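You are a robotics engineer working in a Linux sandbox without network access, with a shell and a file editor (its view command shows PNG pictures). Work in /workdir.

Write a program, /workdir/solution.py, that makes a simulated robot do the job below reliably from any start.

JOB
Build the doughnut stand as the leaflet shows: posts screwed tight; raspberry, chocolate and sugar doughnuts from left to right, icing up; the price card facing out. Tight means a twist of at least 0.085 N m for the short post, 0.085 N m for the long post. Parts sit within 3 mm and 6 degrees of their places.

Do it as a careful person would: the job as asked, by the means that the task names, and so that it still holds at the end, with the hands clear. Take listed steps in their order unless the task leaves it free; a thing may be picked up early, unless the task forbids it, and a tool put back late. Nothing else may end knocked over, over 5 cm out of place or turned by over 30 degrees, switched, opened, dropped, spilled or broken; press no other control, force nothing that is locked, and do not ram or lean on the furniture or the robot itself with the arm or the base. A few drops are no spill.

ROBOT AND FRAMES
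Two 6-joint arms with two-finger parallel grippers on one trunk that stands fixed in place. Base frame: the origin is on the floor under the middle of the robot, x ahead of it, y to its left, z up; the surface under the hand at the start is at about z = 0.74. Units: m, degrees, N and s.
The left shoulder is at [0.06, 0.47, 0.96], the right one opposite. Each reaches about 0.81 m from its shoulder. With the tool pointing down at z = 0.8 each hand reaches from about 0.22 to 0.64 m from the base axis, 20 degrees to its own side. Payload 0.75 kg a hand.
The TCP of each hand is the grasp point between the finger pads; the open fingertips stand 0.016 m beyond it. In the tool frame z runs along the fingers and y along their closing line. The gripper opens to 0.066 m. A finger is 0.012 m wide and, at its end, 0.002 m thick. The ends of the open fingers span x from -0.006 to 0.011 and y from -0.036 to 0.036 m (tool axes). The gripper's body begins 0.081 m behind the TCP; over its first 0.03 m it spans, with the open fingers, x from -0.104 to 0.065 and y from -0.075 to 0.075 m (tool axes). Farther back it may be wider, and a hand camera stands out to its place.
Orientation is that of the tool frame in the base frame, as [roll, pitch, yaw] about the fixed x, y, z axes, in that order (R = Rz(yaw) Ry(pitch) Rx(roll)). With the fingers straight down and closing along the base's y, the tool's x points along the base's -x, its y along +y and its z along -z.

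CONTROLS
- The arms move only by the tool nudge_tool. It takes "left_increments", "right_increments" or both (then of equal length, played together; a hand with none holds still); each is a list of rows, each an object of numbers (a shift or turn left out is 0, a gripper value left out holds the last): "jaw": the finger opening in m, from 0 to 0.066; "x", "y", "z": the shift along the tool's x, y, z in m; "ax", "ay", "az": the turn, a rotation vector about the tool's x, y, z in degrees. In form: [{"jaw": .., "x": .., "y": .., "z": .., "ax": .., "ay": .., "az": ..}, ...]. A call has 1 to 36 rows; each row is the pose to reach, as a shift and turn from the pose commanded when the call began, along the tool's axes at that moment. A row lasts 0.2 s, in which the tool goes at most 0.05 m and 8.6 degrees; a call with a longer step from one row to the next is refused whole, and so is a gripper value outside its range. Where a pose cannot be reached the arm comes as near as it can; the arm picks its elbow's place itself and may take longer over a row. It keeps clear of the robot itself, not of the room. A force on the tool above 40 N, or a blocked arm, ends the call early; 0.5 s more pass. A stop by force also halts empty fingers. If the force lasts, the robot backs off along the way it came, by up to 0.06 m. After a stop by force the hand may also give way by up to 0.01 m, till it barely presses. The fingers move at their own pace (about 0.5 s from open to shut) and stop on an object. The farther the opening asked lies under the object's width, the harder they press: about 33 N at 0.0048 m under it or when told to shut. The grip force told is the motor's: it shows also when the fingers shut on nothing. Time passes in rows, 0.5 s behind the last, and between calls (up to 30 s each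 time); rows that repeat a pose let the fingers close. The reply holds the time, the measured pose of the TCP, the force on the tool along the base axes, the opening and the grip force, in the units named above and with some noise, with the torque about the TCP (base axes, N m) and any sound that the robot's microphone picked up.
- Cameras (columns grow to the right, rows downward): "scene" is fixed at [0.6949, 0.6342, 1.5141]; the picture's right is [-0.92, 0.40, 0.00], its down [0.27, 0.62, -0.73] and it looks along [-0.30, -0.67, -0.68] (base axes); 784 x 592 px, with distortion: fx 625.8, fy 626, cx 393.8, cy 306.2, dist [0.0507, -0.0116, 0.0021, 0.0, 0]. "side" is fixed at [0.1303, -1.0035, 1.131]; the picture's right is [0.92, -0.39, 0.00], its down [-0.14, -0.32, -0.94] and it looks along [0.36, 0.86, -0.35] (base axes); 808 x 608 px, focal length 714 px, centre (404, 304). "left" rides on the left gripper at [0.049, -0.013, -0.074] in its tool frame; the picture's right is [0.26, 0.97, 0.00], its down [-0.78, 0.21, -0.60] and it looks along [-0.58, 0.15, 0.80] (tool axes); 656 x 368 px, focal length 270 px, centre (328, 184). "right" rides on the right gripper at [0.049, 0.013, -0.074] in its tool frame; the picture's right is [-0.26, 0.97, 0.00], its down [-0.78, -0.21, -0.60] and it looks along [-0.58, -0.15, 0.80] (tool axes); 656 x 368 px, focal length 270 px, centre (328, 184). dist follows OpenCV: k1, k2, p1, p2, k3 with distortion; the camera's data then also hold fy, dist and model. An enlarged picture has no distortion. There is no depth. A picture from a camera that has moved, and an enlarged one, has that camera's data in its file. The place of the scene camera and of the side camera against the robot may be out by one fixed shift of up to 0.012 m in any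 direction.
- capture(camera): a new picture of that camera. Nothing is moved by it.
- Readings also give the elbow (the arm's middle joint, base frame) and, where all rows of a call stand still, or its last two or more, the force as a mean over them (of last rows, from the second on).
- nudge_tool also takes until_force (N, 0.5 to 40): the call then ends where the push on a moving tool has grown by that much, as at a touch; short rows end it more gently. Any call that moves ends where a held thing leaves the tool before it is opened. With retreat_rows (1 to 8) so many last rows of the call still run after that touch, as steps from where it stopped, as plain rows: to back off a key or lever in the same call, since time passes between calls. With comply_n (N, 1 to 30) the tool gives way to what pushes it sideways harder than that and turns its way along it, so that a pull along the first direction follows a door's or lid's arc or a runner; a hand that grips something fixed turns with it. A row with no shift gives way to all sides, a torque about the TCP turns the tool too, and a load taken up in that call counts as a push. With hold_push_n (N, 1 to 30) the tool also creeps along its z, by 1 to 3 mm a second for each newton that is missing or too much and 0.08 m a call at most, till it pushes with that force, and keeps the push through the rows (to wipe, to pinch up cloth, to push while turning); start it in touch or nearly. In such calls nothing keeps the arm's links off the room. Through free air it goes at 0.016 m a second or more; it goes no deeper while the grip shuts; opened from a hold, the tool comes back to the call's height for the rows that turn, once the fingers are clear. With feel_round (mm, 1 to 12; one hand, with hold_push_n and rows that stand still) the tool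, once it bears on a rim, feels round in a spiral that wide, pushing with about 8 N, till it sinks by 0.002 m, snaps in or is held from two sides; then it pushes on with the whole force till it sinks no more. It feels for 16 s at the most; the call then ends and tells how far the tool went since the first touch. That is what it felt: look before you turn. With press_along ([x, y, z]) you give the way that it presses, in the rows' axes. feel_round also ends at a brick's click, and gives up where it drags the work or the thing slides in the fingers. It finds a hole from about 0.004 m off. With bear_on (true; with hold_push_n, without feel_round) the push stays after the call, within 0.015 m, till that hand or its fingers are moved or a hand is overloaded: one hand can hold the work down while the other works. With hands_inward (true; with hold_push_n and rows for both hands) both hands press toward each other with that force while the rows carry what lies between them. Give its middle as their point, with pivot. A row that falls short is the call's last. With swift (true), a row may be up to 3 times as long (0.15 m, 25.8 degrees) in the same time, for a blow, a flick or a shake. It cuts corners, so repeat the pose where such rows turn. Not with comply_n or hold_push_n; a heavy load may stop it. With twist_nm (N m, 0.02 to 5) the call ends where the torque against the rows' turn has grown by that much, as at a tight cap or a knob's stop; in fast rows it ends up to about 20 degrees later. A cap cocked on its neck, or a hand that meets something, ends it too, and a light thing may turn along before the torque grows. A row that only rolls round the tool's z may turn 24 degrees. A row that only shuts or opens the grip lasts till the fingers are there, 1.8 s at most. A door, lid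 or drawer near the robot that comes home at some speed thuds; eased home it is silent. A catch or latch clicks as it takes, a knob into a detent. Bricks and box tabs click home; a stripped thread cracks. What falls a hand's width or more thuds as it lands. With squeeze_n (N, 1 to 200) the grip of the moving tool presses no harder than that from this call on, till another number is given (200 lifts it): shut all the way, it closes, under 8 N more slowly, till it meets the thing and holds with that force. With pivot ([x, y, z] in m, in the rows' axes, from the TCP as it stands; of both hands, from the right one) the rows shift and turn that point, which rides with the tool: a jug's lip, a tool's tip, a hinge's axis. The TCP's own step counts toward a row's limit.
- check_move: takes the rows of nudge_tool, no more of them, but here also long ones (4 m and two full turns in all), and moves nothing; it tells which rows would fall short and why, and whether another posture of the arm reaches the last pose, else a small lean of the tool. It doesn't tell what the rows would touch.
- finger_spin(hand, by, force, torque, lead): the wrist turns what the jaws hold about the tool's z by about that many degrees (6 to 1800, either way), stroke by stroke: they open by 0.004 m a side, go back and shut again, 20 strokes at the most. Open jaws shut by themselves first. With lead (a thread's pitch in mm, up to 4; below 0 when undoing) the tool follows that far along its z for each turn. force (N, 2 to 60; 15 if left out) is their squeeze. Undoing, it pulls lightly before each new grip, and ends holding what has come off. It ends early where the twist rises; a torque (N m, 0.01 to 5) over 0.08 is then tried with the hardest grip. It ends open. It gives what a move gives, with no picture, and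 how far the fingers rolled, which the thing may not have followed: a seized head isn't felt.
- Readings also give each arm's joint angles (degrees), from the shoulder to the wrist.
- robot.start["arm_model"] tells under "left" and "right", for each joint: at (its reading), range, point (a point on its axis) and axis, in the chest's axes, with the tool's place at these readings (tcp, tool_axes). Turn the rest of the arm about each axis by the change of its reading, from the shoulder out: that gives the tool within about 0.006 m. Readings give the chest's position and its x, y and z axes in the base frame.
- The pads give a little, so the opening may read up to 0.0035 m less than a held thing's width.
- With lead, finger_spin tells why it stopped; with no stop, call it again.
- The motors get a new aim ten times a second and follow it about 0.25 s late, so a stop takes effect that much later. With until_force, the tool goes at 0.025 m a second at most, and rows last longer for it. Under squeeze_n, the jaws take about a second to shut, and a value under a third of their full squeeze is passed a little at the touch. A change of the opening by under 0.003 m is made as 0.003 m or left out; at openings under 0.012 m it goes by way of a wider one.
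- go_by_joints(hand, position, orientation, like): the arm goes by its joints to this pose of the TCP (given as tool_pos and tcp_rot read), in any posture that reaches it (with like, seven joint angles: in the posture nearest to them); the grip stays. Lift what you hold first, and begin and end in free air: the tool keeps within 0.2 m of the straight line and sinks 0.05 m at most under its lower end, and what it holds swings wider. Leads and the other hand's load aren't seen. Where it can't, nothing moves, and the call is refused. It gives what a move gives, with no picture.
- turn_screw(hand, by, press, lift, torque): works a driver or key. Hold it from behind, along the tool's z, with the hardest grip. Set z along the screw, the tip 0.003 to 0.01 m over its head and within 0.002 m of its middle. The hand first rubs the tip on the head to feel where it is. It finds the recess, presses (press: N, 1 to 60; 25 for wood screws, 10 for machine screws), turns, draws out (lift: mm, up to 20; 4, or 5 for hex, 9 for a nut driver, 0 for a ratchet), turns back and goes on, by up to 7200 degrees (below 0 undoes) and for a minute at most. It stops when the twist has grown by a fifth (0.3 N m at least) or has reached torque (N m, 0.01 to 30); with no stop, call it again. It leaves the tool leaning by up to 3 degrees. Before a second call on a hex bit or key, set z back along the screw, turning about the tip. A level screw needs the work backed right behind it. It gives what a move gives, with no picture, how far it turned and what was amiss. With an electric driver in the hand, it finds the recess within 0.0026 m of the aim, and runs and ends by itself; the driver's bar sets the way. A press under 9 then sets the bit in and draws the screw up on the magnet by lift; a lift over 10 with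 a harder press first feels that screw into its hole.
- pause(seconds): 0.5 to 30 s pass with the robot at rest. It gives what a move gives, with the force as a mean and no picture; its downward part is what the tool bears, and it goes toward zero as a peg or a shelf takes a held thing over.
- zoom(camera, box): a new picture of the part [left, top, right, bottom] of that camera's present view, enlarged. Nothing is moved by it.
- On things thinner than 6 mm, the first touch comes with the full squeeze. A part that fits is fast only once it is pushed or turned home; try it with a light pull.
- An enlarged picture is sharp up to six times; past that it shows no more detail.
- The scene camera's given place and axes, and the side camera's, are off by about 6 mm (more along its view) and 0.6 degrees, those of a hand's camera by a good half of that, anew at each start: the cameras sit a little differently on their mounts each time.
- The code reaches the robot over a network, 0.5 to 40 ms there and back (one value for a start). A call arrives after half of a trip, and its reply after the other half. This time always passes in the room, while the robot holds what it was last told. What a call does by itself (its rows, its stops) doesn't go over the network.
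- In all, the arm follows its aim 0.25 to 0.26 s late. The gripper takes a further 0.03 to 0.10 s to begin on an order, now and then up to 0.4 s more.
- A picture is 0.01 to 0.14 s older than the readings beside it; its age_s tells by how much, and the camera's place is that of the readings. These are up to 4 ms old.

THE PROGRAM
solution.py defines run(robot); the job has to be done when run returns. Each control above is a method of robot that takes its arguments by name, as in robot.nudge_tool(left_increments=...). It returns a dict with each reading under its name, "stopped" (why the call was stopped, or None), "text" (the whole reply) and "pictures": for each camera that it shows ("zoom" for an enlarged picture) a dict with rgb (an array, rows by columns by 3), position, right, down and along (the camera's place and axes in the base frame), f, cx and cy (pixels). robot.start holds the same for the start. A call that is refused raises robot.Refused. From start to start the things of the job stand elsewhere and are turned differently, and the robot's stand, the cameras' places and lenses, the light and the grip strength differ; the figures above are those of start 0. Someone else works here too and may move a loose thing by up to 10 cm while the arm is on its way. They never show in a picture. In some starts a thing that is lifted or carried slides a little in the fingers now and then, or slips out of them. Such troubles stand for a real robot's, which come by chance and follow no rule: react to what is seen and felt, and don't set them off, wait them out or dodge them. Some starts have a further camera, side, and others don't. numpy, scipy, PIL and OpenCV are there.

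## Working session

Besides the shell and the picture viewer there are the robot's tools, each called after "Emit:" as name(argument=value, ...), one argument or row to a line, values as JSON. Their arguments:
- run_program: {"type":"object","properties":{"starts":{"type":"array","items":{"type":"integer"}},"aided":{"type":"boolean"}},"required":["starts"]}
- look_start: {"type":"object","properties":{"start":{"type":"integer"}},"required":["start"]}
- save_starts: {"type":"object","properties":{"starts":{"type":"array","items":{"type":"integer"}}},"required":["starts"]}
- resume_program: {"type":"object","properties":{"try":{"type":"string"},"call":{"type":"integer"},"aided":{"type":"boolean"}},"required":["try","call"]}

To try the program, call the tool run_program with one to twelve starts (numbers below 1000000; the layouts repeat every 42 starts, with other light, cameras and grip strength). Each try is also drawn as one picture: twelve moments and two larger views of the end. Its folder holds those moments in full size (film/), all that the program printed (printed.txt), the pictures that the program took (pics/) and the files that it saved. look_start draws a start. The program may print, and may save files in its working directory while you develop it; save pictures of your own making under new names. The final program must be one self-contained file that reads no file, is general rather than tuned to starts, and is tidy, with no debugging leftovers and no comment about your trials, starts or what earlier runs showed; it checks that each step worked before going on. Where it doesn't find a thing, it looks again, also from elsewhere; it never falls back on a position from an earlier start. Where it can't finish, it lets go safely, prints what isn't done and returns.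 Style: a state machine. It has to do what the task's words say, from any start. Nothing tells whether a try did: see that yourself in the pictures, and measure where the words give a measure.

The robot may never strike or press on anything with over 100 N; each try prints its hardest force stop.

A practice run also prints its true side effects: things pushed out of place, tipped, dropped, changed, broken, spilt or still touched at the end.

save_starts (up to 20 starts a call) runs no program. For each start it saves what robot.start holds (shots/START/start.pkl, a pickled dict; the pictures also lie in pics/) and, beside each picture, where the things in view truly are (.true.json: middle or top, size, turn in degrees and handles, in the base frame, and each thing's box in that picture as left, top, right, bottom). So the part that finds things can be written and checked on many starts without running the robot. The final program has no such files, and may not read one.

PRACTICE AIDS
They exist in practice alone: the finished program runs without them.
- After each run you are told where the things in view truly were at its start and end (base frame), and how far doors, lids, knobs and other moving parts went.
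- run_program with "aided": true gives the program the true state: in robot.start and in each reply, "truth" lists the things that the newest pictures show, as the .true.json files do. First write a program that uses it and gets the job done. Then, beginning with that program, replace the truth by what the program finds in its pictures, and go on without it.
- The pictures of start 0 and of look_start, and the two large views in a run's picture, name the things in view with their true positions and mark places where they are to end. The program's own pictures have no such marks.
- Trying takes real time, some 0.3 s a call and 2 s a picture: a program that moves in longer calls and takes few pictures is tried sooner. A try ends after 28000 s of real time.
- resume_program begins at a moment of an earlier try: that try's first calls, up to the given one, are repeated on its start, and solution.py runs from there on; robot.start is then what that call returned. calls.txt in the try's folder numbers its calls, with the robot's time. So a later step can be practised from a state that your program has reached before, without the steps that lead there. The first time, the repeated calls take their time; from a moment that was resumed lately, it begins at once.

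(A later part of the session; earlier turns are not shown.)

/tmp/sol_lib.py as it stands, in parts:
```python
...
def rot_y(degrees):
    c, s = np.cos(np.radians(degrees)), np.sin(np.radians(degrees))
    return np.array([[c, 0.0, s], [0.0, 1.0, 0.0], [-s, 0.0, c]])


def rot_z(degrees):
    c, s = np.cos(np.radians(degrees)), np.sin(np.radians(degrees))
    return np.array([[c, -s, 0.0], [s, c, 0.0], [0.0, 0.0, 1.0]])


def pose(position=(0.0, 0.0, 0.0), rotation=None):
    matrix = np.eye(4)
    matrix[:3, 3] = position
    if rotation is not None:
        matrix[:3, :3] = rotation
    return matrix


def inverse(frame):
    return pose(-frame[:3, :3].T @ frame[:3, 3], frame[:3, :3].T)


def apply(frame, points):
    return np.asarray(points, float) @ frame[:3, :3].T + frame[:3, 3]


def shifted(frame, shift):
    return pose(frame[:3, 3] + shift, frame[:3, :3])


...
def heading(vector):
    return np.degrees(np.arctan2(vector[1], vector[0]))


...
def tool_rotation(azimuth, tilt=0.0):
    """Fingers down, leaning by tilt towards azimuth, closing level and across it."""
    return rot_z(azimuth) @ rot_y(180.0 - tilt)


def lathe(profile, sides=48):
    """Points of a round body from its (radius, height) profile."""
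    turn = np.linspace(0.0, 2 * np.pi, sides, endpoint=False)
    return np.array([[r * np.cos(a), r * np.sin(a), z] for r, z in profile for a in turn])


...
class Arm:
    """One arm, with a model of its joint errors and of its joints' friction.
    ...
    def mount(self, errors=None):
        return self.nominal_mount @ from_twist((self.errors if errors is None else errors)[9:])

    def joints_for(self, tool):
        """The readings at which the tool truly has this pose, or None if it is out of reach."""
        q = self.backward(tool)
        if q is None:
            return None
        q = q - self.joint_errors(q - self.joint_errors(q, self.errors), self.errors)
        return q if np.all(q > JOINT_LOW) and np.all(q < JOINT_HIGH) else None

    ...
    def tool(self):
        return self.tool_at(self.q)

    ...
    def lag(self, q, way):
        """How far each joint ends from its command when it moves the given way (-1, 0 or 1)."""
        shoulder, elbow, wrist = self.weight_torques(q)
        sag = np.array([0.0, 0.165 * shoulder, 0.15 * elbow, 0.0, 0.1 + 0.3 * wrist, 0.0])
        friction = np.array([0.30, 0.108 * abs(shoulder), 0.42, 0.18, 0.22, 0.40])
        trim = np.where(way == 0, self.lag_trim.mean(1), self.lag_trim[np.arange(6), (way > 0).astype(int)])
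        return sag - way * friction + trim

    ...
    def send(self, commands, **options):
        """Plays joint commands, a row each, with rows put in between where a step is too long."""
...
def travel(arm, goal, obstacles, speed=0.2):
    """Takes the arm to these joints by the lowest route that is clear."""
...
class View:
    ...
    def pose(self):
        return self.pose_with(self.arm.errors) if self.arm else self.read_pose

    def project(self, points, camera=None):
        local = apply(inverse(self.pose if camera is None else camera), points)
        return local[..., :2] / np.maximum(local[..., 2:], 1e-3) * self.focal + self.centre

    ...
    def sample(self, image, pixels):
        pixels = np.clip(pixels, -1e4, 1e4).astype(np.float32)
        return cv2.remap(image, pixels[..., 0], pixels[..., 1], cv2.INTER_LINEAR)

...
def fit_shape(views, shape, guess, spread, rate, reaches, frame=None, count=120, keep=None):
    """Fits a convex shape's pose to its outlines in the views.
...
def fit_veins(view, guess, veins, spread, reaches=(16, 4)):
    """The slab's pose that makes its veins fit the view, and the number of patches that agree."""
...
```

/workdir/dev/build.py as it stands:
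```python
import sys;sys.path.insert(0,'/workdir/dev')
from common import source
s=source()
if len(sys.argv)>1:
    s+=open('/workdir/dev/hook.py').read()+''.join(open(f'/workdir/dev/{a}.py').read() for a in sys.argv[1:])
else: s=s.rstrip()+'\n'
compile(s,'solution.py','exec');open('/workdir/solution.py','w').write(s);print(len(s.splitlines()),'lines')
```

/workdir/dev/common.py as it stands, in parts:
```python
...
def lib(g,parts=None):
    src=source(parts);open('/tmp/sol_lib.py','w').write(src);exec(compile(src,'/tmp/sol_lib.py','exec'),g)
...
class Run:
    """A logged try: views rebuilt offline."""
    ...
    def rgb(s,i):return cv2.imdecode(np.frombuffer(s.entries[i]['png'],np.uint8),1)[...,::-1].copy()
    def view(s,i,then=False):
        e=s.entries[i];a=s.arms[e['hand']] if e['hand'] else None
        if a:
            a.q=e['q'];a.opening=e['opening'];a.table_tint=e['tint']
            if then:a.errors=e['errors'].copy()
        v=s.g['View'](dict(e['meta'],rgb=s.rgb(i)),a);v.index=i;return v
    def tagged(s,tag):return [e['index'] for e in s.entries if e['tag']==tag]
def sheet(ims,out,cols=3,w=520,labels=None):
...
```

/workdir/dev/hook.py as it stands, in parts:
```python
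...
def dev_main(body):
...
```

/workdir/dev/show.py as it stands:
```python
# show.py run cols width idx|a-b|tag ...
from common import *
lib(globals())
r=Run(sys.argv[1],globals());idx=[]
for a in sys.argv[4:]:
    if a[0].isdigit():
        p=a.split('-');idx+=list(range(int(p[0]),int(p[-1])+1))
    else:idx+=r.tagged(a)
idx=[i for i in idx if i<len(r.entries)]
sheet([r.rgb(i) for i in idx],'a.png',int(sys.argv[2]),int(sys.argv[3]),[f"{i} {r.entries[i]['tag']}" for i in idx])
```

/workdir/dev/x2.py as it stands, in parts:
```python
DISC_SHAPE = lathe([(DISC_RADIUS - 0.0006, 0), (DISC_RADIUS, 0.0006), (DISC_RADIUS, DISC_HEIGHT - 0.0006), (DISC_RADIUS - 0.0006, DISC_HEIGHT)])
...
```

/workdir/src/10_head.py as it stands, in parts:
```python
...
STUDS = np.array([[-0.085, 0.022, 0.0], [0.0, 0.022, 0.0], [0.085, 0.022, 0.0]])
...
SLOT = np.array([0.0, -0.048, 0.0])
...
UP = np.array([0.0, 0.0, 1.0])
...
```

Emit:
run_program(
  starts=[21],
  aided=true,
)

```text
start 21: the program ran to its end; ended at 214 s after 128 calls; force stops 0; side effects: none; picture: runs/010_start21/film.png
truly, at the start (base frame, m): marble stand base middle [0.414, 0.036, 0.762], turned 47.0 degrees; price card middle [0.334, 0.344, 0.775], turned -95.0 degrees; slate disc middle [0.362, 0.461, 0.744], turned -149.0 degrees; mini raspberry doughnut middle [0.38, -0.286, 0.756], turned 94.0 degrees; mini raspberry doughnut middle [0.585, -0.253, 0.756], turned 114.0 degrees; mini raspberry doughnut middle [0.3, -0.419, 0.756], turned -170.0 degrees; slate disc middle [0.62, 0.248, 0.744], turned -28.0 degrees; mini chocolate doughnut middle [0.279, -0.269, 0.756], turned 67.0 degrees; mini chocolate doughnut middle [0.459, -0.195, 0.756], turned 2.0 degrees; mini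 chocolate doughnut middle [0.47, -0.365, 0.756], turned 69.0 degrees; mini chocolate doughnut middle [0.374, -0.201, 0.756], turned 136.0 degrees; slate disc middle [0.614, 0.134, 0.744], turned -12.0 degrees; mini sugar doughnut middle [0.385, -0.371, 0.756], turned -157.0 degrees; mini sugar doughnut middle [0.667, -0.386, 0.75], turned 16.0 degrees; mini sugar doughnut middle [0.465, -0.28, 0.756], turned -23.0 degrees; short post middle [0.49, 0.337, 0.79], turned -73.0 degrees
truly, at the end (base frame, m): marble stand base middle [0.414, 0.036, 0.762], turned 47.0 degrees; price card middle [0.334, 0.344, 0.775], turned -95.0 degrees; slate disc middle [0.405, 0.049, 0.787], turned 85.0 degrees; mini raspberry doughnut middle [0.38, -0.286, 0.756], turned 94.0 degrees; mini raspberry doughnut middle [0.585, -0.253, 0.756], turned 114.0 degrees; mini raspberry doughnut middle [0.3, -0.419, 0.756], turned -170.0 degrees; slate disc middle [0.62, 0.248, 0.744], turned -28.0 degrees; mini chocolate doughnut middle [0.279, -0.269, 0.756], turned 67.0 degrees; mini chocolate doughnut middle [0.459, -0.195, 0.756], turned 2.0 degrees; mini chocolate doughnut middle [0.47, -0.365, 0.756], turned 69.0 degrees; mini chocolate doughnut middle [0.374, -0.201, 0.756], turned 136.0 degrees; slate disc middle [0.614, 0.134, 0.744], turned -12.0 degrees; mini sugar doughnut middle [0.385, -0.371, 0.756], turned -157.0 degrees; mini sugar doughnut middle [0.667, -0.386, 0.75], turned 16.0 degrees; mini sugar doughnut middle [0.465, -0.28, 0.756], turned -23.0 degrees; short post middle [0.485, 0.048, 0.775], turned 101.0 degrees
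alse [ 0.17  0.18 -0.03 -0.06  0.06  0.17]
0.018 [ 0.39 -0.38  0.47] [1.1, -1.3, 1.0]
0.013 [-0.02  0.85 -3.82] [-2.2, 3.0, 6.3]
0.008 [-0.23  2.57 -9.06] [-1.8, 3.4, 9.8]
0.003 [ -0.39   3.56 -11.4 ] [-0.9, 3.0, 12.2]
0.0005 [ -0.38   4.1  -11.39] [-0.4, 1.7, 11.4]
track 84 [ 7.24  2.38 -0.14  0.   -0.    1.07]
track 119 [ 7.21  2.53  0.24  0.   -0.    1.07]
seated [ 3.25 -2.59  8.57  1.93 18.86 -0.  ] 0.6666666666666666
post [ 1.09  4.87  1.77  0.31 -0.16 -0.  ] 0.9731543624161074
True [ 0.49 -0.14 -0.48 -0.07  0.14 -0.05]
grip tool [489.77 341.2  827.21] open 0.0128 F [-1.3, -0.4, 0.0] 20.9 None 
track 30 [ 7.24  2.37 -0.14  0.   -0.    0.99]
held [-1.93  0.27 77.43] [-2.29  0.75 74.95] [ 0.06 -0.02 -1.  ] 1.0
False [ 0.08  0.83 -4.86 -0.41 -0.1   0.04]
0.02 [-0.2   0.71 -3.98] [-0.6, 1.8, 14.2]
0.017 [ 0.66  0.95 -3.4 ] [-2.0, 2.9, 14.9]
0.014 [ 0.65  2.14 -5.99] [-1.0, 3.5, 12.4]
0.011 [ 0.68  2.34 -6.29] [1.9, -0.3, 14.7]
loose [0. 0. 0. 0. 0. 0.] 0.0
{'stopped': 'the jaws are shut, and hold nothing', 't': 199.5, 'fingers rolled': 0.0, 'strokes': 0}
spun tool [403.32  54.07 860.13] open 0.0000 F [3.1, -4.1, -0.4] 20.5 the jaws are shut, and hold nothing 
[-1.01  3.44 -8.31 -0.88  0.11  0.58]
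ring [-5.79 -4.7   5.02  0.89 -1.88  0.  ] 0.75
Traceback (most recent call last):
  File "solution.py", line 882, in run
    body(r)
    ~~~~^^^
  File "solution.py", line 1058, in body
    held = pick_ring(R, c, TRAY, tilt, obs)
  File "solution.py", line 1040, in pick_ring
    a.line(shifted(G, -0.03 * rot[:, 2])); a.line(shifted(G, -0.008 * rot[:, 2]), 0.03); a.line(G, 0.01); print(a.settle(G, level=0.001), mm(inverse(G) @ a.tool))
    ~~~~~~^^^^^^^^^^^^^^^^^^^^^^^^^^^^^^^
  File "solution.py", line 300, in line
    raise Setback(f"a pose is out of the {self.hand} arm's reach")
<run_path>.Setback: a pose is out of the right arm's reach
Traceback (most recent call last):
  File "solution.py", line 882, in run
    body(r)
    ~~~~^^^
  File "solution.py", line 1058, in body
    held = pick_ring(R, c, TRAY, tilt, obs)
  File "solution.py", line 1040, in pick_ring
    a.line(shifted(G, -0.03 * rot[:, 2])); a.line(shifted(G, -0.008 * rot[:, 2]), 0.03); a.line(G, 0.01); print(a.settle(G, level=0.001), mm(inverse(G) @ a.tool))
    ~~~~~~^^^^^^^^^^^^^^^^^^^^^^^^^^^^^^^
  File "solution.py", line 300, in line
    raise Setback(f"a pose is out of the {self.hand} arm's reach")
<run_path>.Setback: a pose is out of the right arm's reach

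calls 128 t 214.3 views 37 cpu 17
```

```bash
cd /workdir && head -14 runs/010_start21/printed.txt | cut -c1-220; cd dev; python3 show.py 010 4 420 18-36
```

```text
slab [0.4  0.03 0.77] 45.0 1.3753873
left misfit 0.44400964622504924 [ 0.2   0.06  0.08 -1.53  0.29  1.76 -0.01 -0.01  0.03] [-0.97 -3.25  6.92] [0.2  0.04 0.03] [415.49  38.93] 47.689127465462114
right misfit 0.6678938781606711 [ 0.04  0.09 -0.05 -1.05  0.94 -1.   -0.02 -0.01 -0.1 ] [-0.13 -1.64 -0.08] [ 0.23 -0.04 -0.05] [413.55  33.29] 46.780835834981026
disc [-0.09  3.54 -0.89 -0.02  0.05  0.  ] 0.8666666666666667
True [-0.08 -0.49 -0.31  0.06 -0.07 -0.3 ]
grip tool [362.27 464.37 757.42] open 0.0573 F [-0.1, -0.6, 0.9] 13.0 None 
held [ 0.42  0.19 18.31] [-0.7   0.43 17.49] [-0.07  0.02 -1.  ] 0.9789473684210527
track 54 [ 7.2   2.31  0.05  0.   -0.    1.09]
held [-0.77  0.84 17.53] [-0.07  0.06 -1.  ] 0.7835051546391752
False [ 0.17  0.18 -0.03 -0.06  0.06  0.17]
0.018 [ 0.39 -0.38  0.47] [1.1, -1.3, 1.0]
0.013 [-0.02  0.85 -3.82] [-2.2, 3.0, 6.3]
0.008 [-0.23  2.57 -9.06] [-1.8, 3.4, 9.8]
0.003 [ -0.39   3.56 -11.4 ] [-0.9, 3.0, 12.2]
```

View /workdir/out/a.png

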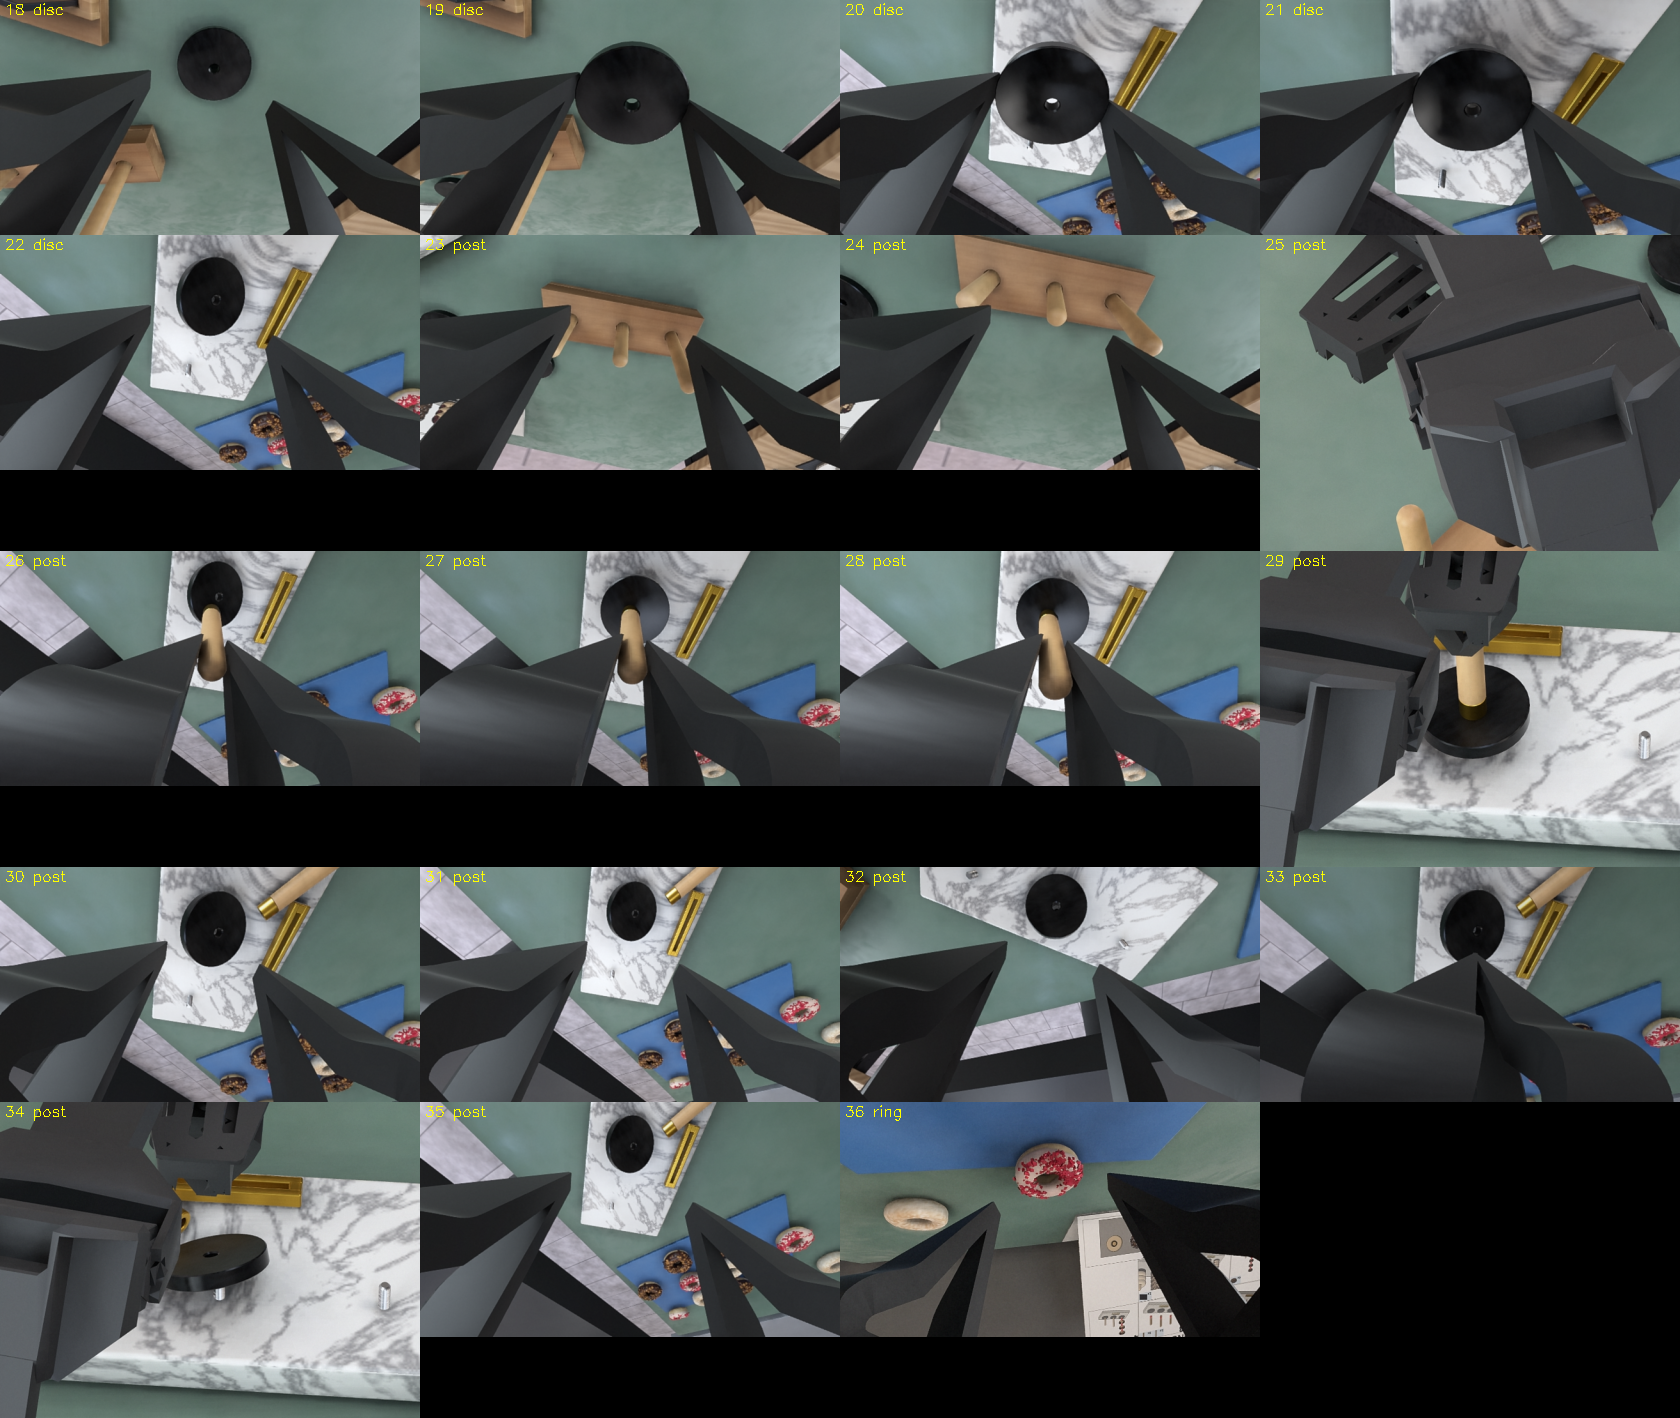

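```bash
cd /workdir/dev && cat > t3.py <<'E'
from common import *
lib(globals())
r=Run('010',globals());N=r.notes[0];veins=N['veins'];B=N['pose']
ims=[]
for i in r.tagged('cal')[:8]:
    v=r.view(i);P,k=fit_veins(v,B,veins,(.01,.01,.01,3,3,3),(12,3));cam=inverse(P)@v.pose
    g=np.stack(np.meshgrid(np.arange(-.14,.14,.00035),np.arange(.07,-.07,-.00035),[0.]),-1)[:,:,0]
    im=v.sample(v.rgb,v.project(g,cam))
    for s in list(STUDS)+[SLOT]:
        for z in(0,.017 if s[1]>0 else .010):
            p=s+(s-cam[:3,3])*z/(cam[2,3]-z);cv2.circle(im,(int((p[0]+.14)/.00035*16),int((.07-p[1])/.00035*16)),int(.003/.00035*16),(255,0,0),1,cv2.LINE_AA,4)
    ims.append(im)
sheet(ims[:6],'a.png',2,800)
E
python3 t3.py
```

```text
(no output)
```

View /workdir/out/a.png

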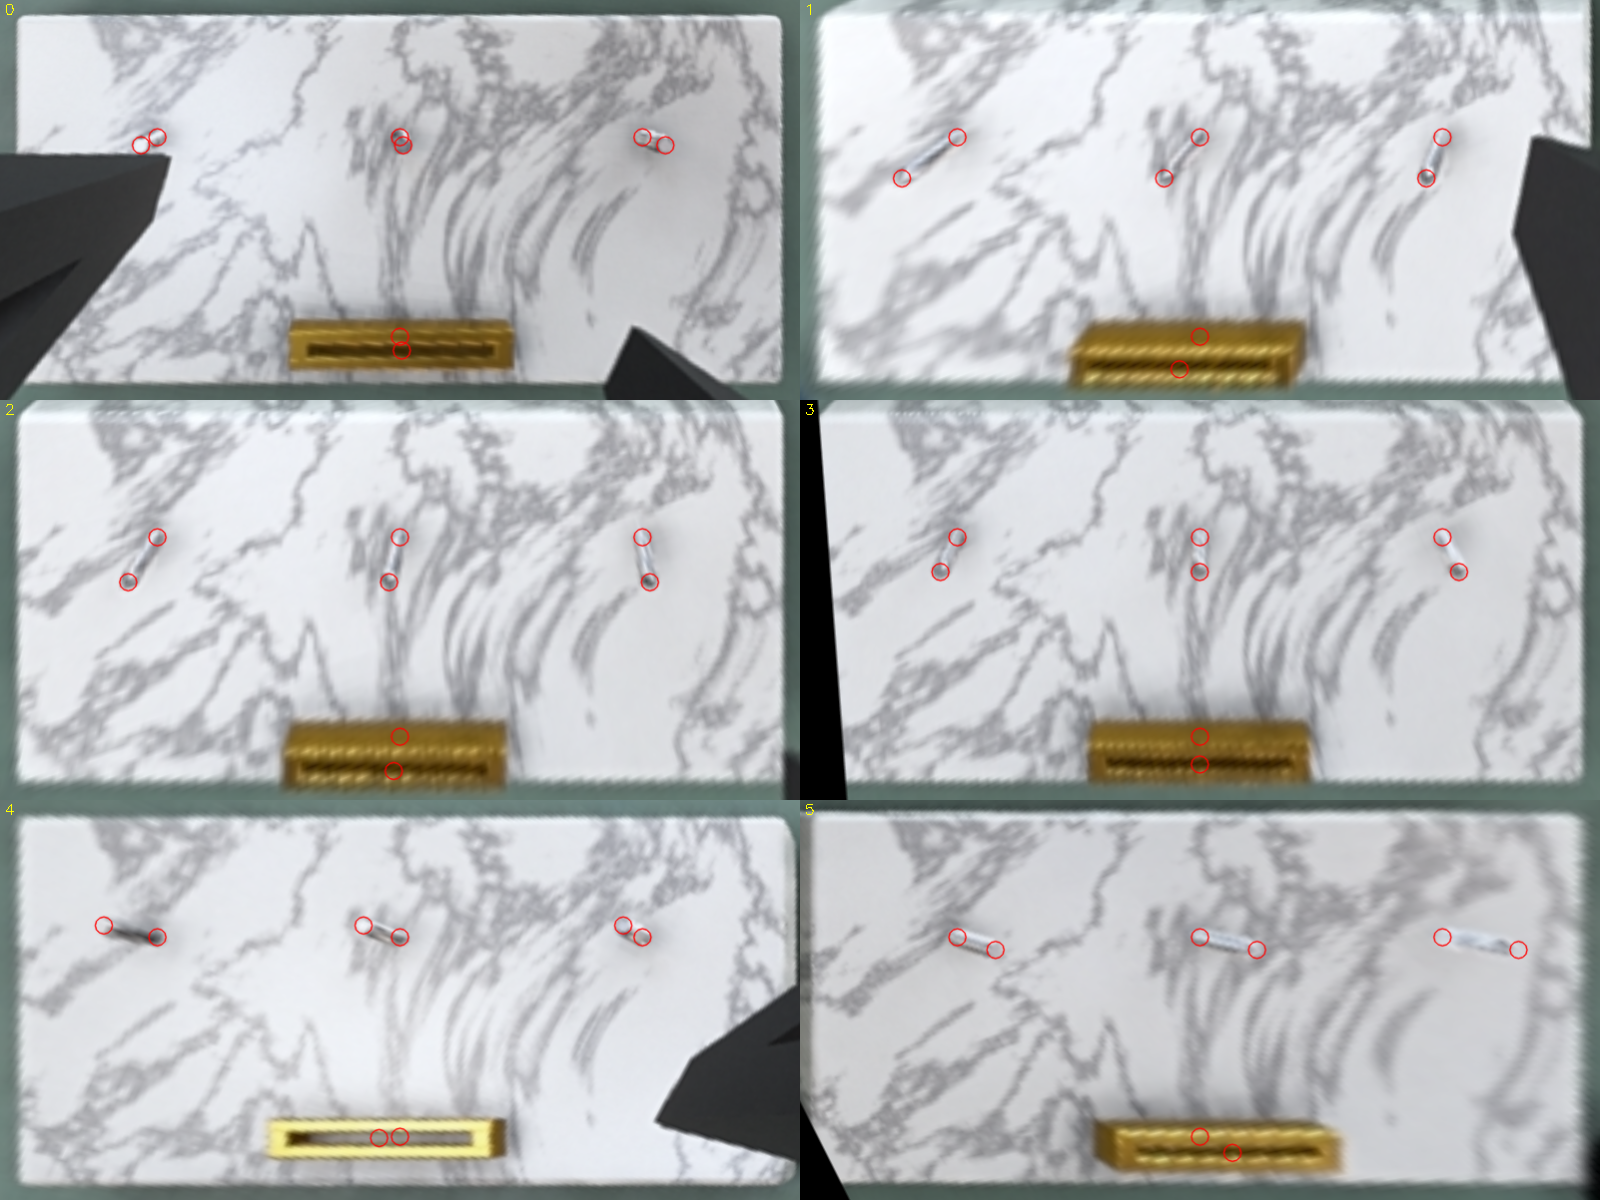

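```bash
cd /workdir/dev && cat > t4.py <<'E'
from common import *
lib(globals());exec(open('x2.py').read())
def draw(v,pts,cam,col,im,s,o):
    px=(v.project(pts,cam)+.5-o)*s-.5
    cv2.polylines(im,[(px*16).astype(np.int32)],True,col,1,cv2.LINE_AA,4)
ims=[]
for run,idx,k in(('010',(19,20,21,22),1),('009',(12,13),2)):
  r=Run(run,globals());N=r.notes[0];veins=N['veins'];B=N['pose']
  for i in idx:
    v=r.view(i);P,n=fit_veins(v,B,veins,(.01,.01,.003,.01,.01,3),(16,4));a=v.arm
    held=pose((0,0,.018),rot_y(180))
    h,s=fit_shape([v],DISC_SHAPE,held,(.004,.004,.003,4,4,.01),rate_disc,(.004,.0015,.001),frame=lambda v:a.mount())
    print(i,n,'disc in stand',(apply(inverse(P)@a.tool@h,[[0,0,0]])-STUDS[k])*1e3,h[:3,3]*1e3,h[:3,2],s)
    o=np.array([220,40]);im=cv2.resize(np.clip((v.rgb[40:250,220:440]/255.)**.5*255,0,255).astype(np.uint8),None,fx=3,fy=3,interpolation=cv2.INTER_CUBIC)
    for z in(0,.009):
        for rad in(.029,.0035):draw(v,apply(h,lathe([(rad,z)])),a.mount(),(255,0,0),im,3,o)
    for z in(0,.014):draw(v,apply(P,lathe([(.003,z)])+STUDS[k]),None,(0,255,0),im,3,o)
    ims.append(im)
sheet(ims,'a.png',3,600)
E
python3 t4.py
```

```text
19 0 disc in stand [[280.04 304.27  41.49]] [-0.69  0.44 17.49] [-0.08  0.02 -1.  ] 0.968421052631579
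20 56 disc in stand [[-8.84 -2.56 48.66]] [-1.03  1.05 18.19] [-0.05  0.06 -1.  ] 0.7755102040816326
21 85 disc in stand [[ 0.37 -3.56 16.36]] [ 0.12 -0.06 13.26] [ 0.04  0.02 -1.  ] 0.7419354838709677
22 119 disc in stand [[ 0.49 -3.35 67.8 ]] [ 0.  0. 18.] [ 0.  0. -1.] 0.0
12 12 disc in stand [[-2.69  0.43 49.47]] [-0.47  0.45 18.94] [-0.08  0.03 -1.  ] 1.0
13 9 disc in stand [[0.43 0.68 0.39]] [-0.51  0.45 19.14] [-0.07  0.03 -1.  ] 0.875
```

View /workdir/out/a.png

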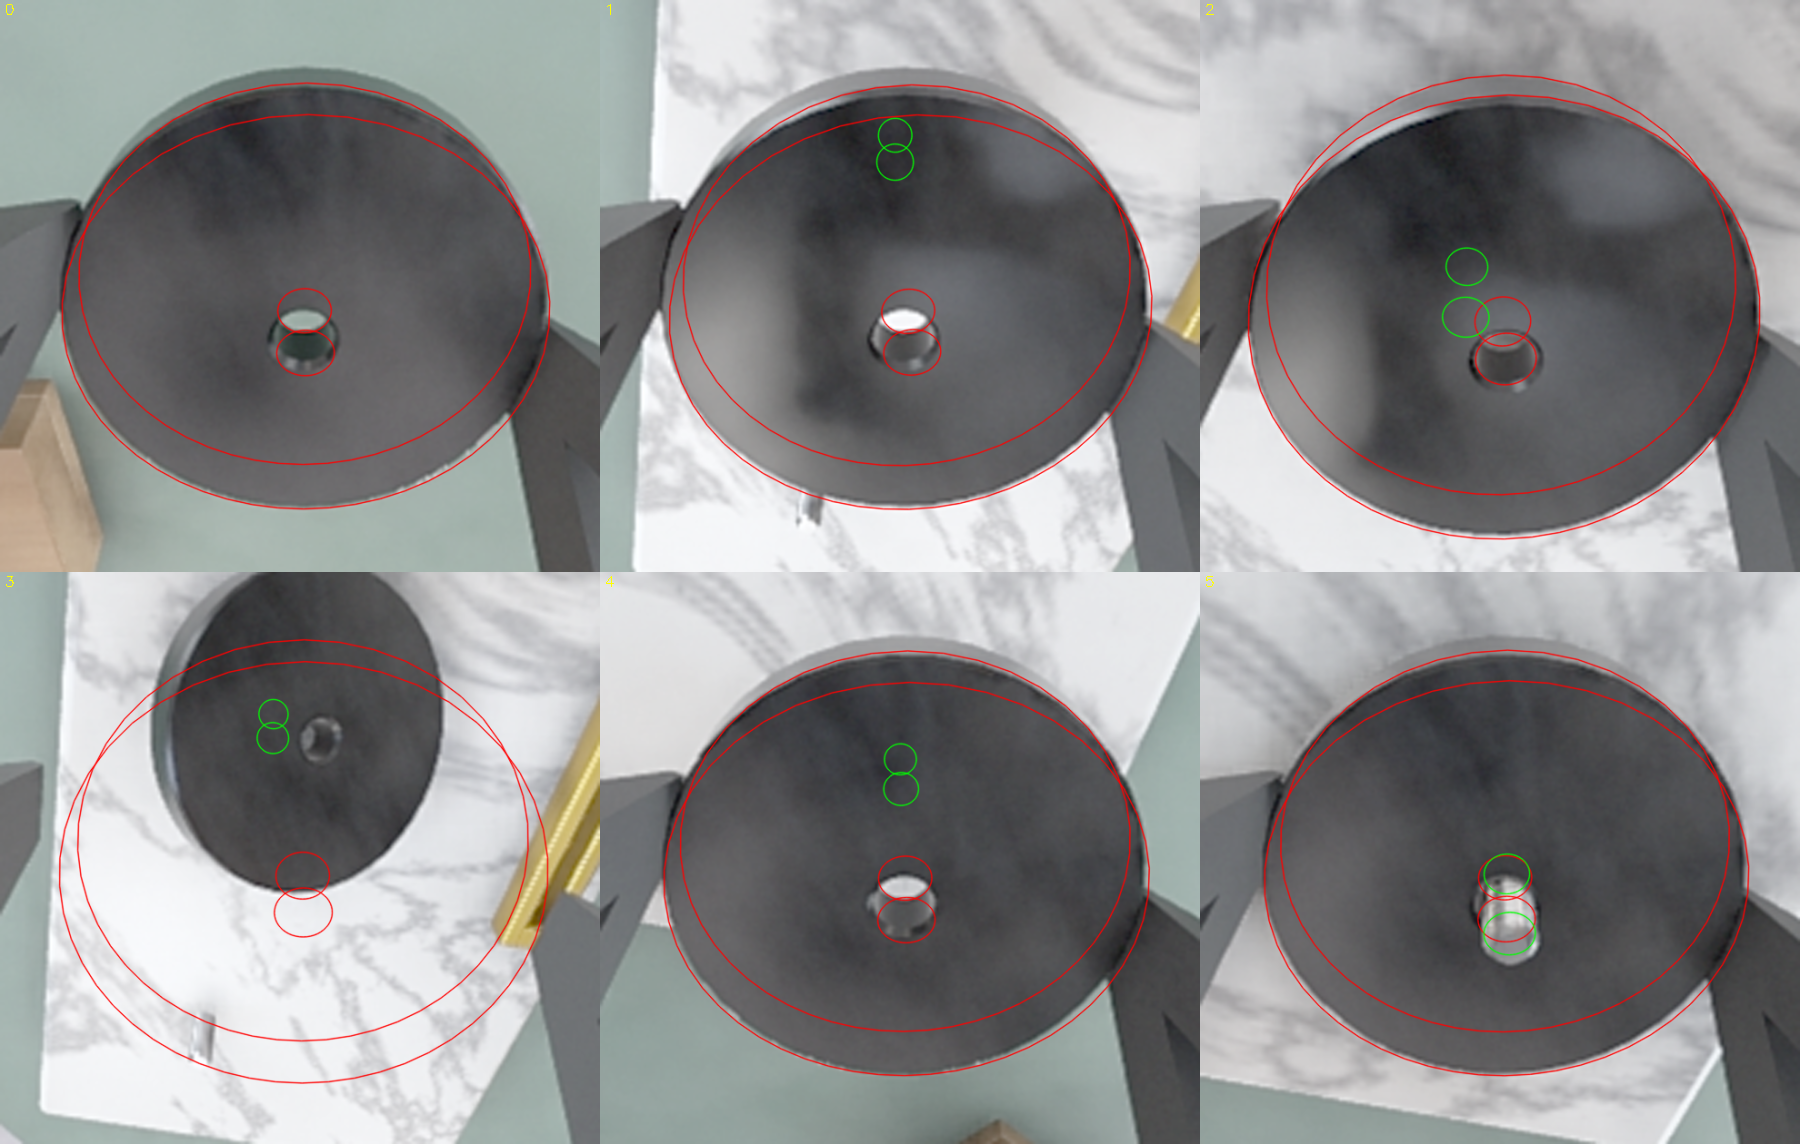

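```bash
cd /workdir && cat > dev/x4.py <<'E'
def body(robot):
    L = Arm(robot, "left"); obs = []
    for P, az in (((0.40, 0.05, 0.92), -50), ((0.50, 0.10, 0.90), 30), ((0.33, 0.2, 0.92), -120)):
      G = pose(P, tool_rotation(az)); travel(L, L.joints_for(shifted(G, 0.02 * UP)), obs)
      for rise, swing, rows in ((0.012, 0.4, 5), (0.020, 0.7, 5), (0.008, 0.25, 6)):
        q = L.joints_for(G); high = L.joints_for(shifted(G, rise * UP)); d = q - high
        way = np.where(np.abs(d) > 0.05, np.sign(d), 1.0)
        high = q - way * np.maximum(np.abs(d), swing * np.array([1, 1, 1, 2, 2, 2]))
        trim = np.zeros(6); out = []
        for i in range(7):
            back = high - L.lag(high, -way) + trim
            L.send([back] * 3 + [s - L.lag(s, way) + trim for s in np.linspace(high, q, rows + 1)[1:]])
            out.append((apply(L.tool, (0, 0, 0.02)) - apply(G, (0, 0, 0.02))) @ rot_z(heading(G[:3, 3] - L.shoulder)) * 1e3)
            if i < 3: trim -= (L.q - q) * (1.0, 0.7, 0.5)[i]
        print(P, rise, "d", d, "trim", trim); print(np.array(out).T); out = []
        for h in np.arange(1, 9) * 0.0015:
            s = L.joints_for(shifted(G, -h * UP)); L.send([s - L.lag(s, way) + trim])
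            out.append((apply(L.tool, (0, 0, 0.02)) - apply(G, (0, 0, 0.02)) + h * UP) @ rot_z(heading(G[:3, 3] - L.shoulder)) * 1e3)
        print("   desc", np.array(out).T[0], np.array(out).T[2])


run = dev_main(body)
E
python3 dev/build.py x0 x4
```

```text
954 lines
```

Emit:
run_program(
  starts=[21],
)

```text
start 21: the program ran to its end; ended at 205 s after 139 calls; force stops 0; side effects: none; picture: runs/011_start21/film.png
truly, at the start (base frame, m): marble stand base middle [0.414, 0.036, 0.762], turned 47.0 degrees; price card middle [0.334, 0.344, 0.775], turned -95.0 degrees; slate disc middle [0.362, 0.461, 0.744], turned -149.0 degrees; mini raspberry doughnut middle [0.38, -0.286, 0.756], turned 94.0 degrees; mini raspberry doughnut middle [0.585, -0.253, 0.756], turned 114.0 degrees; mini raspberry doughnut middle [0.3, -0.419, 0.756], turned -170.0 degrees; slate disc middle [0.62, 0.248, 0.744], turned -28.0 degrees; mini chocolate doughnut middle [0.279, -0.269, 0.756], turned 67.0 degrees; mini chocolate doughnut middle [0.459, -0.195, 0.756], turned 2.0 degrees; mini chocolate doughnut middle [0.47, -0.365, 0.756], turned 69.0 degrees; mini chocolate doughnut middle [0.374, -0.201, 0.756], turned 136.0 degrees; slate disc middle [0.614, 0.134, 0.744], turned -12.0 degrees; mini sugar doughnut middle [0.385, -0.371, 0.756], turned -157.0 degrees; mini sugar doughnut middle [0.667, -0.386, 0.75], turned 16.0 degrees; mini sugar doughnut middle [0.465, -0.28, 0.756], turned -23.0 degrees; short post middle [0.49, 0.337, 0.79], turned -73.0 degrees
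truly, at the end (base frame, m): marble stand base middle [0.414, 0.036, 0.762], turned 47.0 degrees; price card middle [0.334, 0.344, 0.775], turned -95.0 degrees; slate disc middle [0.362, 0.461, 0.744], turned -149.0 degrees; mini raspberry doughnut middle [0.38, -0.286, 0.756], turned 94.0 degrees; mini raspberry doughnut middle [0.585, -0.253, 0.756], turned 114.0 degrees; mini raspberry doughnut middle [0.3, -0.419, 0.756], turned -170.0 degrees; slate disc middle [0.62, 0.248, 0.744], turned -28.0 degrees; mini chocolate doughnut middle [0.279, -0.269, 0.756], turned 67.0 degrees; mini chocolate doughnut middle [0.459, -0.195, 0.756], turned 2.0 degrees; mini chocolate doughnut middle [0.47, -0.365, 0.756], turned 69.0 degrees; mini chocolate doughnut middle [0.374, -0.201, 0.756], turned 136.0 degrees; slate disc middle [0.614, 0.134, 0.744], turned -12.0 degrees; mini sugar doughnut middle [0.385, -0.371, 0.756], turned -157.0 degrees; mini sugar doughnut middle [0.667, -0.386, 0.75], turned 16.0 degrees; mini sugar doughnut middle [0.465, -0.28, 0.756], turned -23.0 degrees; short post middle [0.49, 0.337, 0.79], turned -73.0 degrees
-1.31 -0.    0.55]
(0.4, 0.05, 0.92) 0.008 d [ 0.    0.18  1.21 -0.   -1.39  0.  ] trim [-0.05 -0.1   0.12  0.    0.21 -0.1 ]
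[[ 1.33 -0.61  0.54 -0.16  0.    0.13  0.79]
 [-0.53 -0.11  0.23  0.04  0.04  0.32  0.89]
 [ 0.07 -1.17  0.87  0.53  0.54 -0.56  0.63]]
   desc [ 0.29 -0.15 -0.26 -0.2  -0.35  0.11  0.04  0.37] [-0.44 -1.79 -0.48 -1.5  -0.57  0.05  0.37  0.63]
(0.5, 0.1, 0.9) 0.012 d [ 0.   -0.23  2.73  0.   -2.5   0.  ] trim [-0.   -0.03  0.39 -0.06  0.02 -0.06]
[[ 1.82 -0.45 -0.1  -0.08 -0.42 -0.73 -0.42]
 [ 0.31 -0.57 -0.3  -0.22 -0.13 -0.2  -0.44]
 [ 2.97 -1.72 -0.07 -0.26  0.27 -0.14  0.23]]
   desc [-0.12 -0.66 -0.66  0.38  0.41 -0.03 -0.13  1.04] [-0.42 -0.48  1.02  2.51  2.89  1.31  3.02  4.52]
(0.5, 0.1, 0.9) 0.02 d [ 0.   -0.55  4.89  0.   -4.34  0.  ] trim [-0.04 -0.32  0.87 -0.06 -0.27  0.02]
[[ 1.28  0.56  0.19 -0.25  0.1  -0.21 -0.74]
 [-0.36 -0.39  0.01 -0.2  -0.26  0.2   0.24]
 [ 1.12 -0.21  0.68  0.49  3.03  0.08  0.32]]
   desc [-0.81 -0.92 -0.87  0.09  0.63  0.39 -0.24 -0.48] [-0.    0.64  2.24  4.    4.8   4.01  2.42  1.99]
(0.5, 0.1, 0.9) 0.008 d [ 0.   -0.12  1.76  0.   -1.64  0.  ] trim [-0.01 -0.2   0.8  -0.16 -0.41 -0.12]
[[ 2.01 -1.19 -0.11  0.03  0.07  0.93 -0.1 ]
 [ 0.25 -0.96 -0.54  0.76 -0.11  0.52 -0.03]
 [ 4.6  -3.16 -0.41 -0.07 -0.65  1.42  1.3 ]]
   desc [ 0.53  1.33  0.05  0.38 -0.28 -0.06  0.71  0.88] [ 2.91  2.34 -0.46  1.22 -1.02  0.56  2.24  2.59]
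(0.33, 0.2, 0.92) 0.012 d [ 0.    0.91  1.24  0.   -2.15  0.  ] trim [ 0.    0.24  0.01  0.05  0.14 -0.09]
[[ 0.57  0.42 -0.06 -0.51 -0.01  0.53 -0.02]
 [-0.16 -0.23  1.04 -0.22 -0.37 -0.33 -0.18]
 [ 1.8  -0.06 -0.15  0.58  0.61 -0.64  0.7 ]]
   desc [ 0.47  0.22 -0.16  0.25 -0.08  0.38 -0.48  0.09] [ 0.22  0.45  0.89  0.44  0.22 -0.15 -0.19  0.38]
(0.33, 0.2, 0.92) 0.02 d [ 0.    1.47  2.12  0.   -3.59  0.  ] trim [-0.1   0.36 -0.11  0.01  0.3  -0.3 ]
[[ 1.13 -0.42  0.09  0.38  0.04 -0.14 -0.62]
 [-0.45  0.05 -0.39 -0.01  0.19 -0.04 -0.66]
 [ 1.5   0.18  0.58  0.15  0.71 -0.18 -0.33]]
   desc [-1.44 -0.29  0.11 -0.09  0.51  0.04  0.47 -0.13] [-0.56 -0.52 -0.33  0.13 -0.51 -0.36  0.05 -0.47]
(0.33, 0.2, 0.92) 0.008 d [ 0.    0.61  0.82  0.   -1.43  0.  ] trim [-0.11  0.3  -0.1   0.11  0.25 -0.22]
[[ 0.9  -0.25 -0.07  0.37  0.51  0.43 -0.15]
 [-0.23 -0.69  0.73  0.49  0.56  0.78  0.18]
 [ 1.79 -0.39  0.06  0.55  0.52 -0.22  0.4 ]]
   desc [ 0.43 -0.31 -0.04  0.12 -0.5  -0.05  0.13  0.28] [ 0.09 -0.29  0.2   0.29  0.41  0.35  0.01  0.18]
calls 139 t 205.2 views 0 cpu 1
```

```bash
cd /workdir && cat runs/011_start21/printed.txt | cut -c1-200
```

```text
(0.4, 0.05, 0.92) 0.012 d [ 0.    0.25  1.85 -0.   -2.1   0.  ] trim [-0.08 -0.12  0.21  0.12  0.1  -0.25]
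[[ 0.9   0.08  0.38 -0.07  0.08 -0.61 -0.32]
 [-1.12  0.83  0.4  -0.55 -0.1   0.72  0.61]
 [-0.11  0.47 -0.55 -0.66 -0.29 -0.3  -0.04]]
   desc [-0.51 -0.84 -0.22 -0.03 -0.55  0.02 -0.26 -1.1 ] [-0.59 -0.41 -0.54 -0.58 -0.95  0.23 -0.17 -1.56]
(0.4, 0.05, 0.92) 0.02 d [ 0.    0.35  3.2  -0.   -3.55  0.  ] trim [-0.   -0.07  0.05 -0.12  0.09 -0.02]
[[ 1.45 -0.81 -0.81  0.37  0.29  0.55  0.84]
 [ 0.11 -0.54 -0.38  0.14  0.89  0.1  -0.02]
 [ 0.11 -0.66 -0.16  0.37 -0.8   0.05  0.21]]
   desc [0.63 1.07 0.3  0.94 0.94 0.22 0.43 0.77] [-0.06  0.49 -1.13 -0.4   0.2  -1.31 -0.    0.55]
(0.4, 0.05, 0.92) 0.008 d [ 0.    0.18  1.21 -0.   -1.39  0.  ] trim [-0.05 -0.1   0.12  0.    0.21 -0.1 ]
[[ 1.33 -0.61  0.54 -0.16  0.    0.13  0.79]
 [-0.53 -0.11  0.23  0.04  0.04  0.32  0.89]
 [ 0.07 -1.17  0.87  0.53  0.54 -0.56  0.63]]
   desc [ 0.29 -0.15 -0.26 -0.2  -0.35  0.11  0.04  0.37] [-0.44 -1.79 -0.48 -1.5  -0.57  0.05  0.37  0.63]
(0.5, 0.1, 0.9) 0.012 d [ 0.   -0.23  2.73  0.   -2.5   0.  ] trim [-0.   -0.03  0.39 -0.06  0.02 -0.06]
[[ 1.82 -0.45 -0.1  -0.08 -0.42 -0.73 -0.42]
 [ 0.31 -0.57 -0.3  -0.22 -0.13 -0.2  -0.44]
 [ 2.97 -1.72 -0.07 -0.26  0.27 -0.14  0.23]]
   desc [-0.12 -0.66 -0.66  0.38  0.41 -0.03 -0.13  1.04] [-0.42 -0.48  1.02  2.51  2.89  1.31  3.02  4.52]
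(0.5, 0.1, 0.9) 0.02 d [ 0.   -0.55  4.89  0.   -4.34  0.  ] trim [-0.04 -0.32  0.87 -0.06 -0.27  0.02]
[[ 1.28  0.56  0.19 -0.25  0.1  -0.21 -0.74]
 [-0.36 -0.39  0.01 -0.2  -0.26  0.2   0.24]
 [ 1.12 -0.21  0.68  0.49  3.03  0.08  0.32]]
   desc [-0.81 -0.92 -0.87  0.09  0.63  0.39 -0.24 -0.48] [-0.    0.64  2.24  4.    4.8   4.01  2.42  1.99]
(0.5, 0.1, 0.9) 0.008 d [ 0.   -0.12  1.76  0.   -1.64  0.  ] trim [-0.01 -0.2   0.8  -0.16 -0.41 -0.12]
[[ 2.01 -1.19 -0.11  0.03  0.07  0.93 -0.1 ]
 [ 0.25 -0.96 -0.54  0.76 -0.11  0.52 -0.03]
 [ 4.6  -3.16 -0.41 -0.07 -0.65  1.42  1.3 ]]
   desc [ 0.53  1.33  0.05  0.38 -0.28 -0.06  0.71  0.88] [ 2.91  2.34 -0.46  1.22 -1.02  0.56  2.24  2.59]
(0.33, 0.2, 0.92) 0.012 d [ 0.    0.91  1.24  0.   -2.15  0.  ] trim [ 0.    0.24  0.01  0.05  0.14 -0.09]
[[ 0.57  0.42 -0.06 -0.51 -0.01  0.53 -0.02]
 [-0.16 -0.23  1.04 -0.22 -0.37 -0.33 -0.18]
 [ 1.8  -0.06 -0.15  0.58  0.61 -0.64  0.7 ]]
   desc [ 0.47  0.22 -0.16  0.25 -0.08  0.38 -0.48  0.09] [ 0.22  0.45  0.89  0.44  0.22 -0.15 -0.19  0.38]
(0.33, 0.2, 0.92) 0.02 d [ 0.    1.47  2.12  0.   -3.59  0.  ] trim [-0.1   0.36 -0.11  0.01  0.3  -0.3 ]
[[ 1.13 -0.42  0.09  0.38  0.04 -0.14 -0.62]
 [-0.45  0.05 -0.39 -0.01  0.19 -0.04 -0.66]
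 [ 1.5   0.18  0.58  0.15  0.71 -0.18 -0.33]]
   desc [-1.44 -0.29  0.11 -0.09  0.51  0.04  0.47 -0.13] [-0.56 -0.52 -0.33  0.13 -0.51 -0.36  0.05 -0.47]
(0.33, 0.2, 0.92) 0.008 d [ 0.    0.61  0.82  0.   -1.43  0.  ] trim [-0.11  0.3  -0.1   0.11  0.25 -0.22]
[[ 0.9  -0.25 -0.07  0.37  0.51  0.43 -0.15]
 [-0.23 -0.69  0.73  0.49  0.56  0.78  0.18]
 [ 1.79 -0.39  0.06  0.55  0.52 -0.22  0.4 ]]
   desc [ 0.43 -0.31 -0.04  0.12 -0.5  -0.05  0.13  0.28] [ 0.09 -0.29  0.2   0.29  0.41  0.35  0.01  0.18]
calls 139 t 205.2 views 0 cpu 1
```

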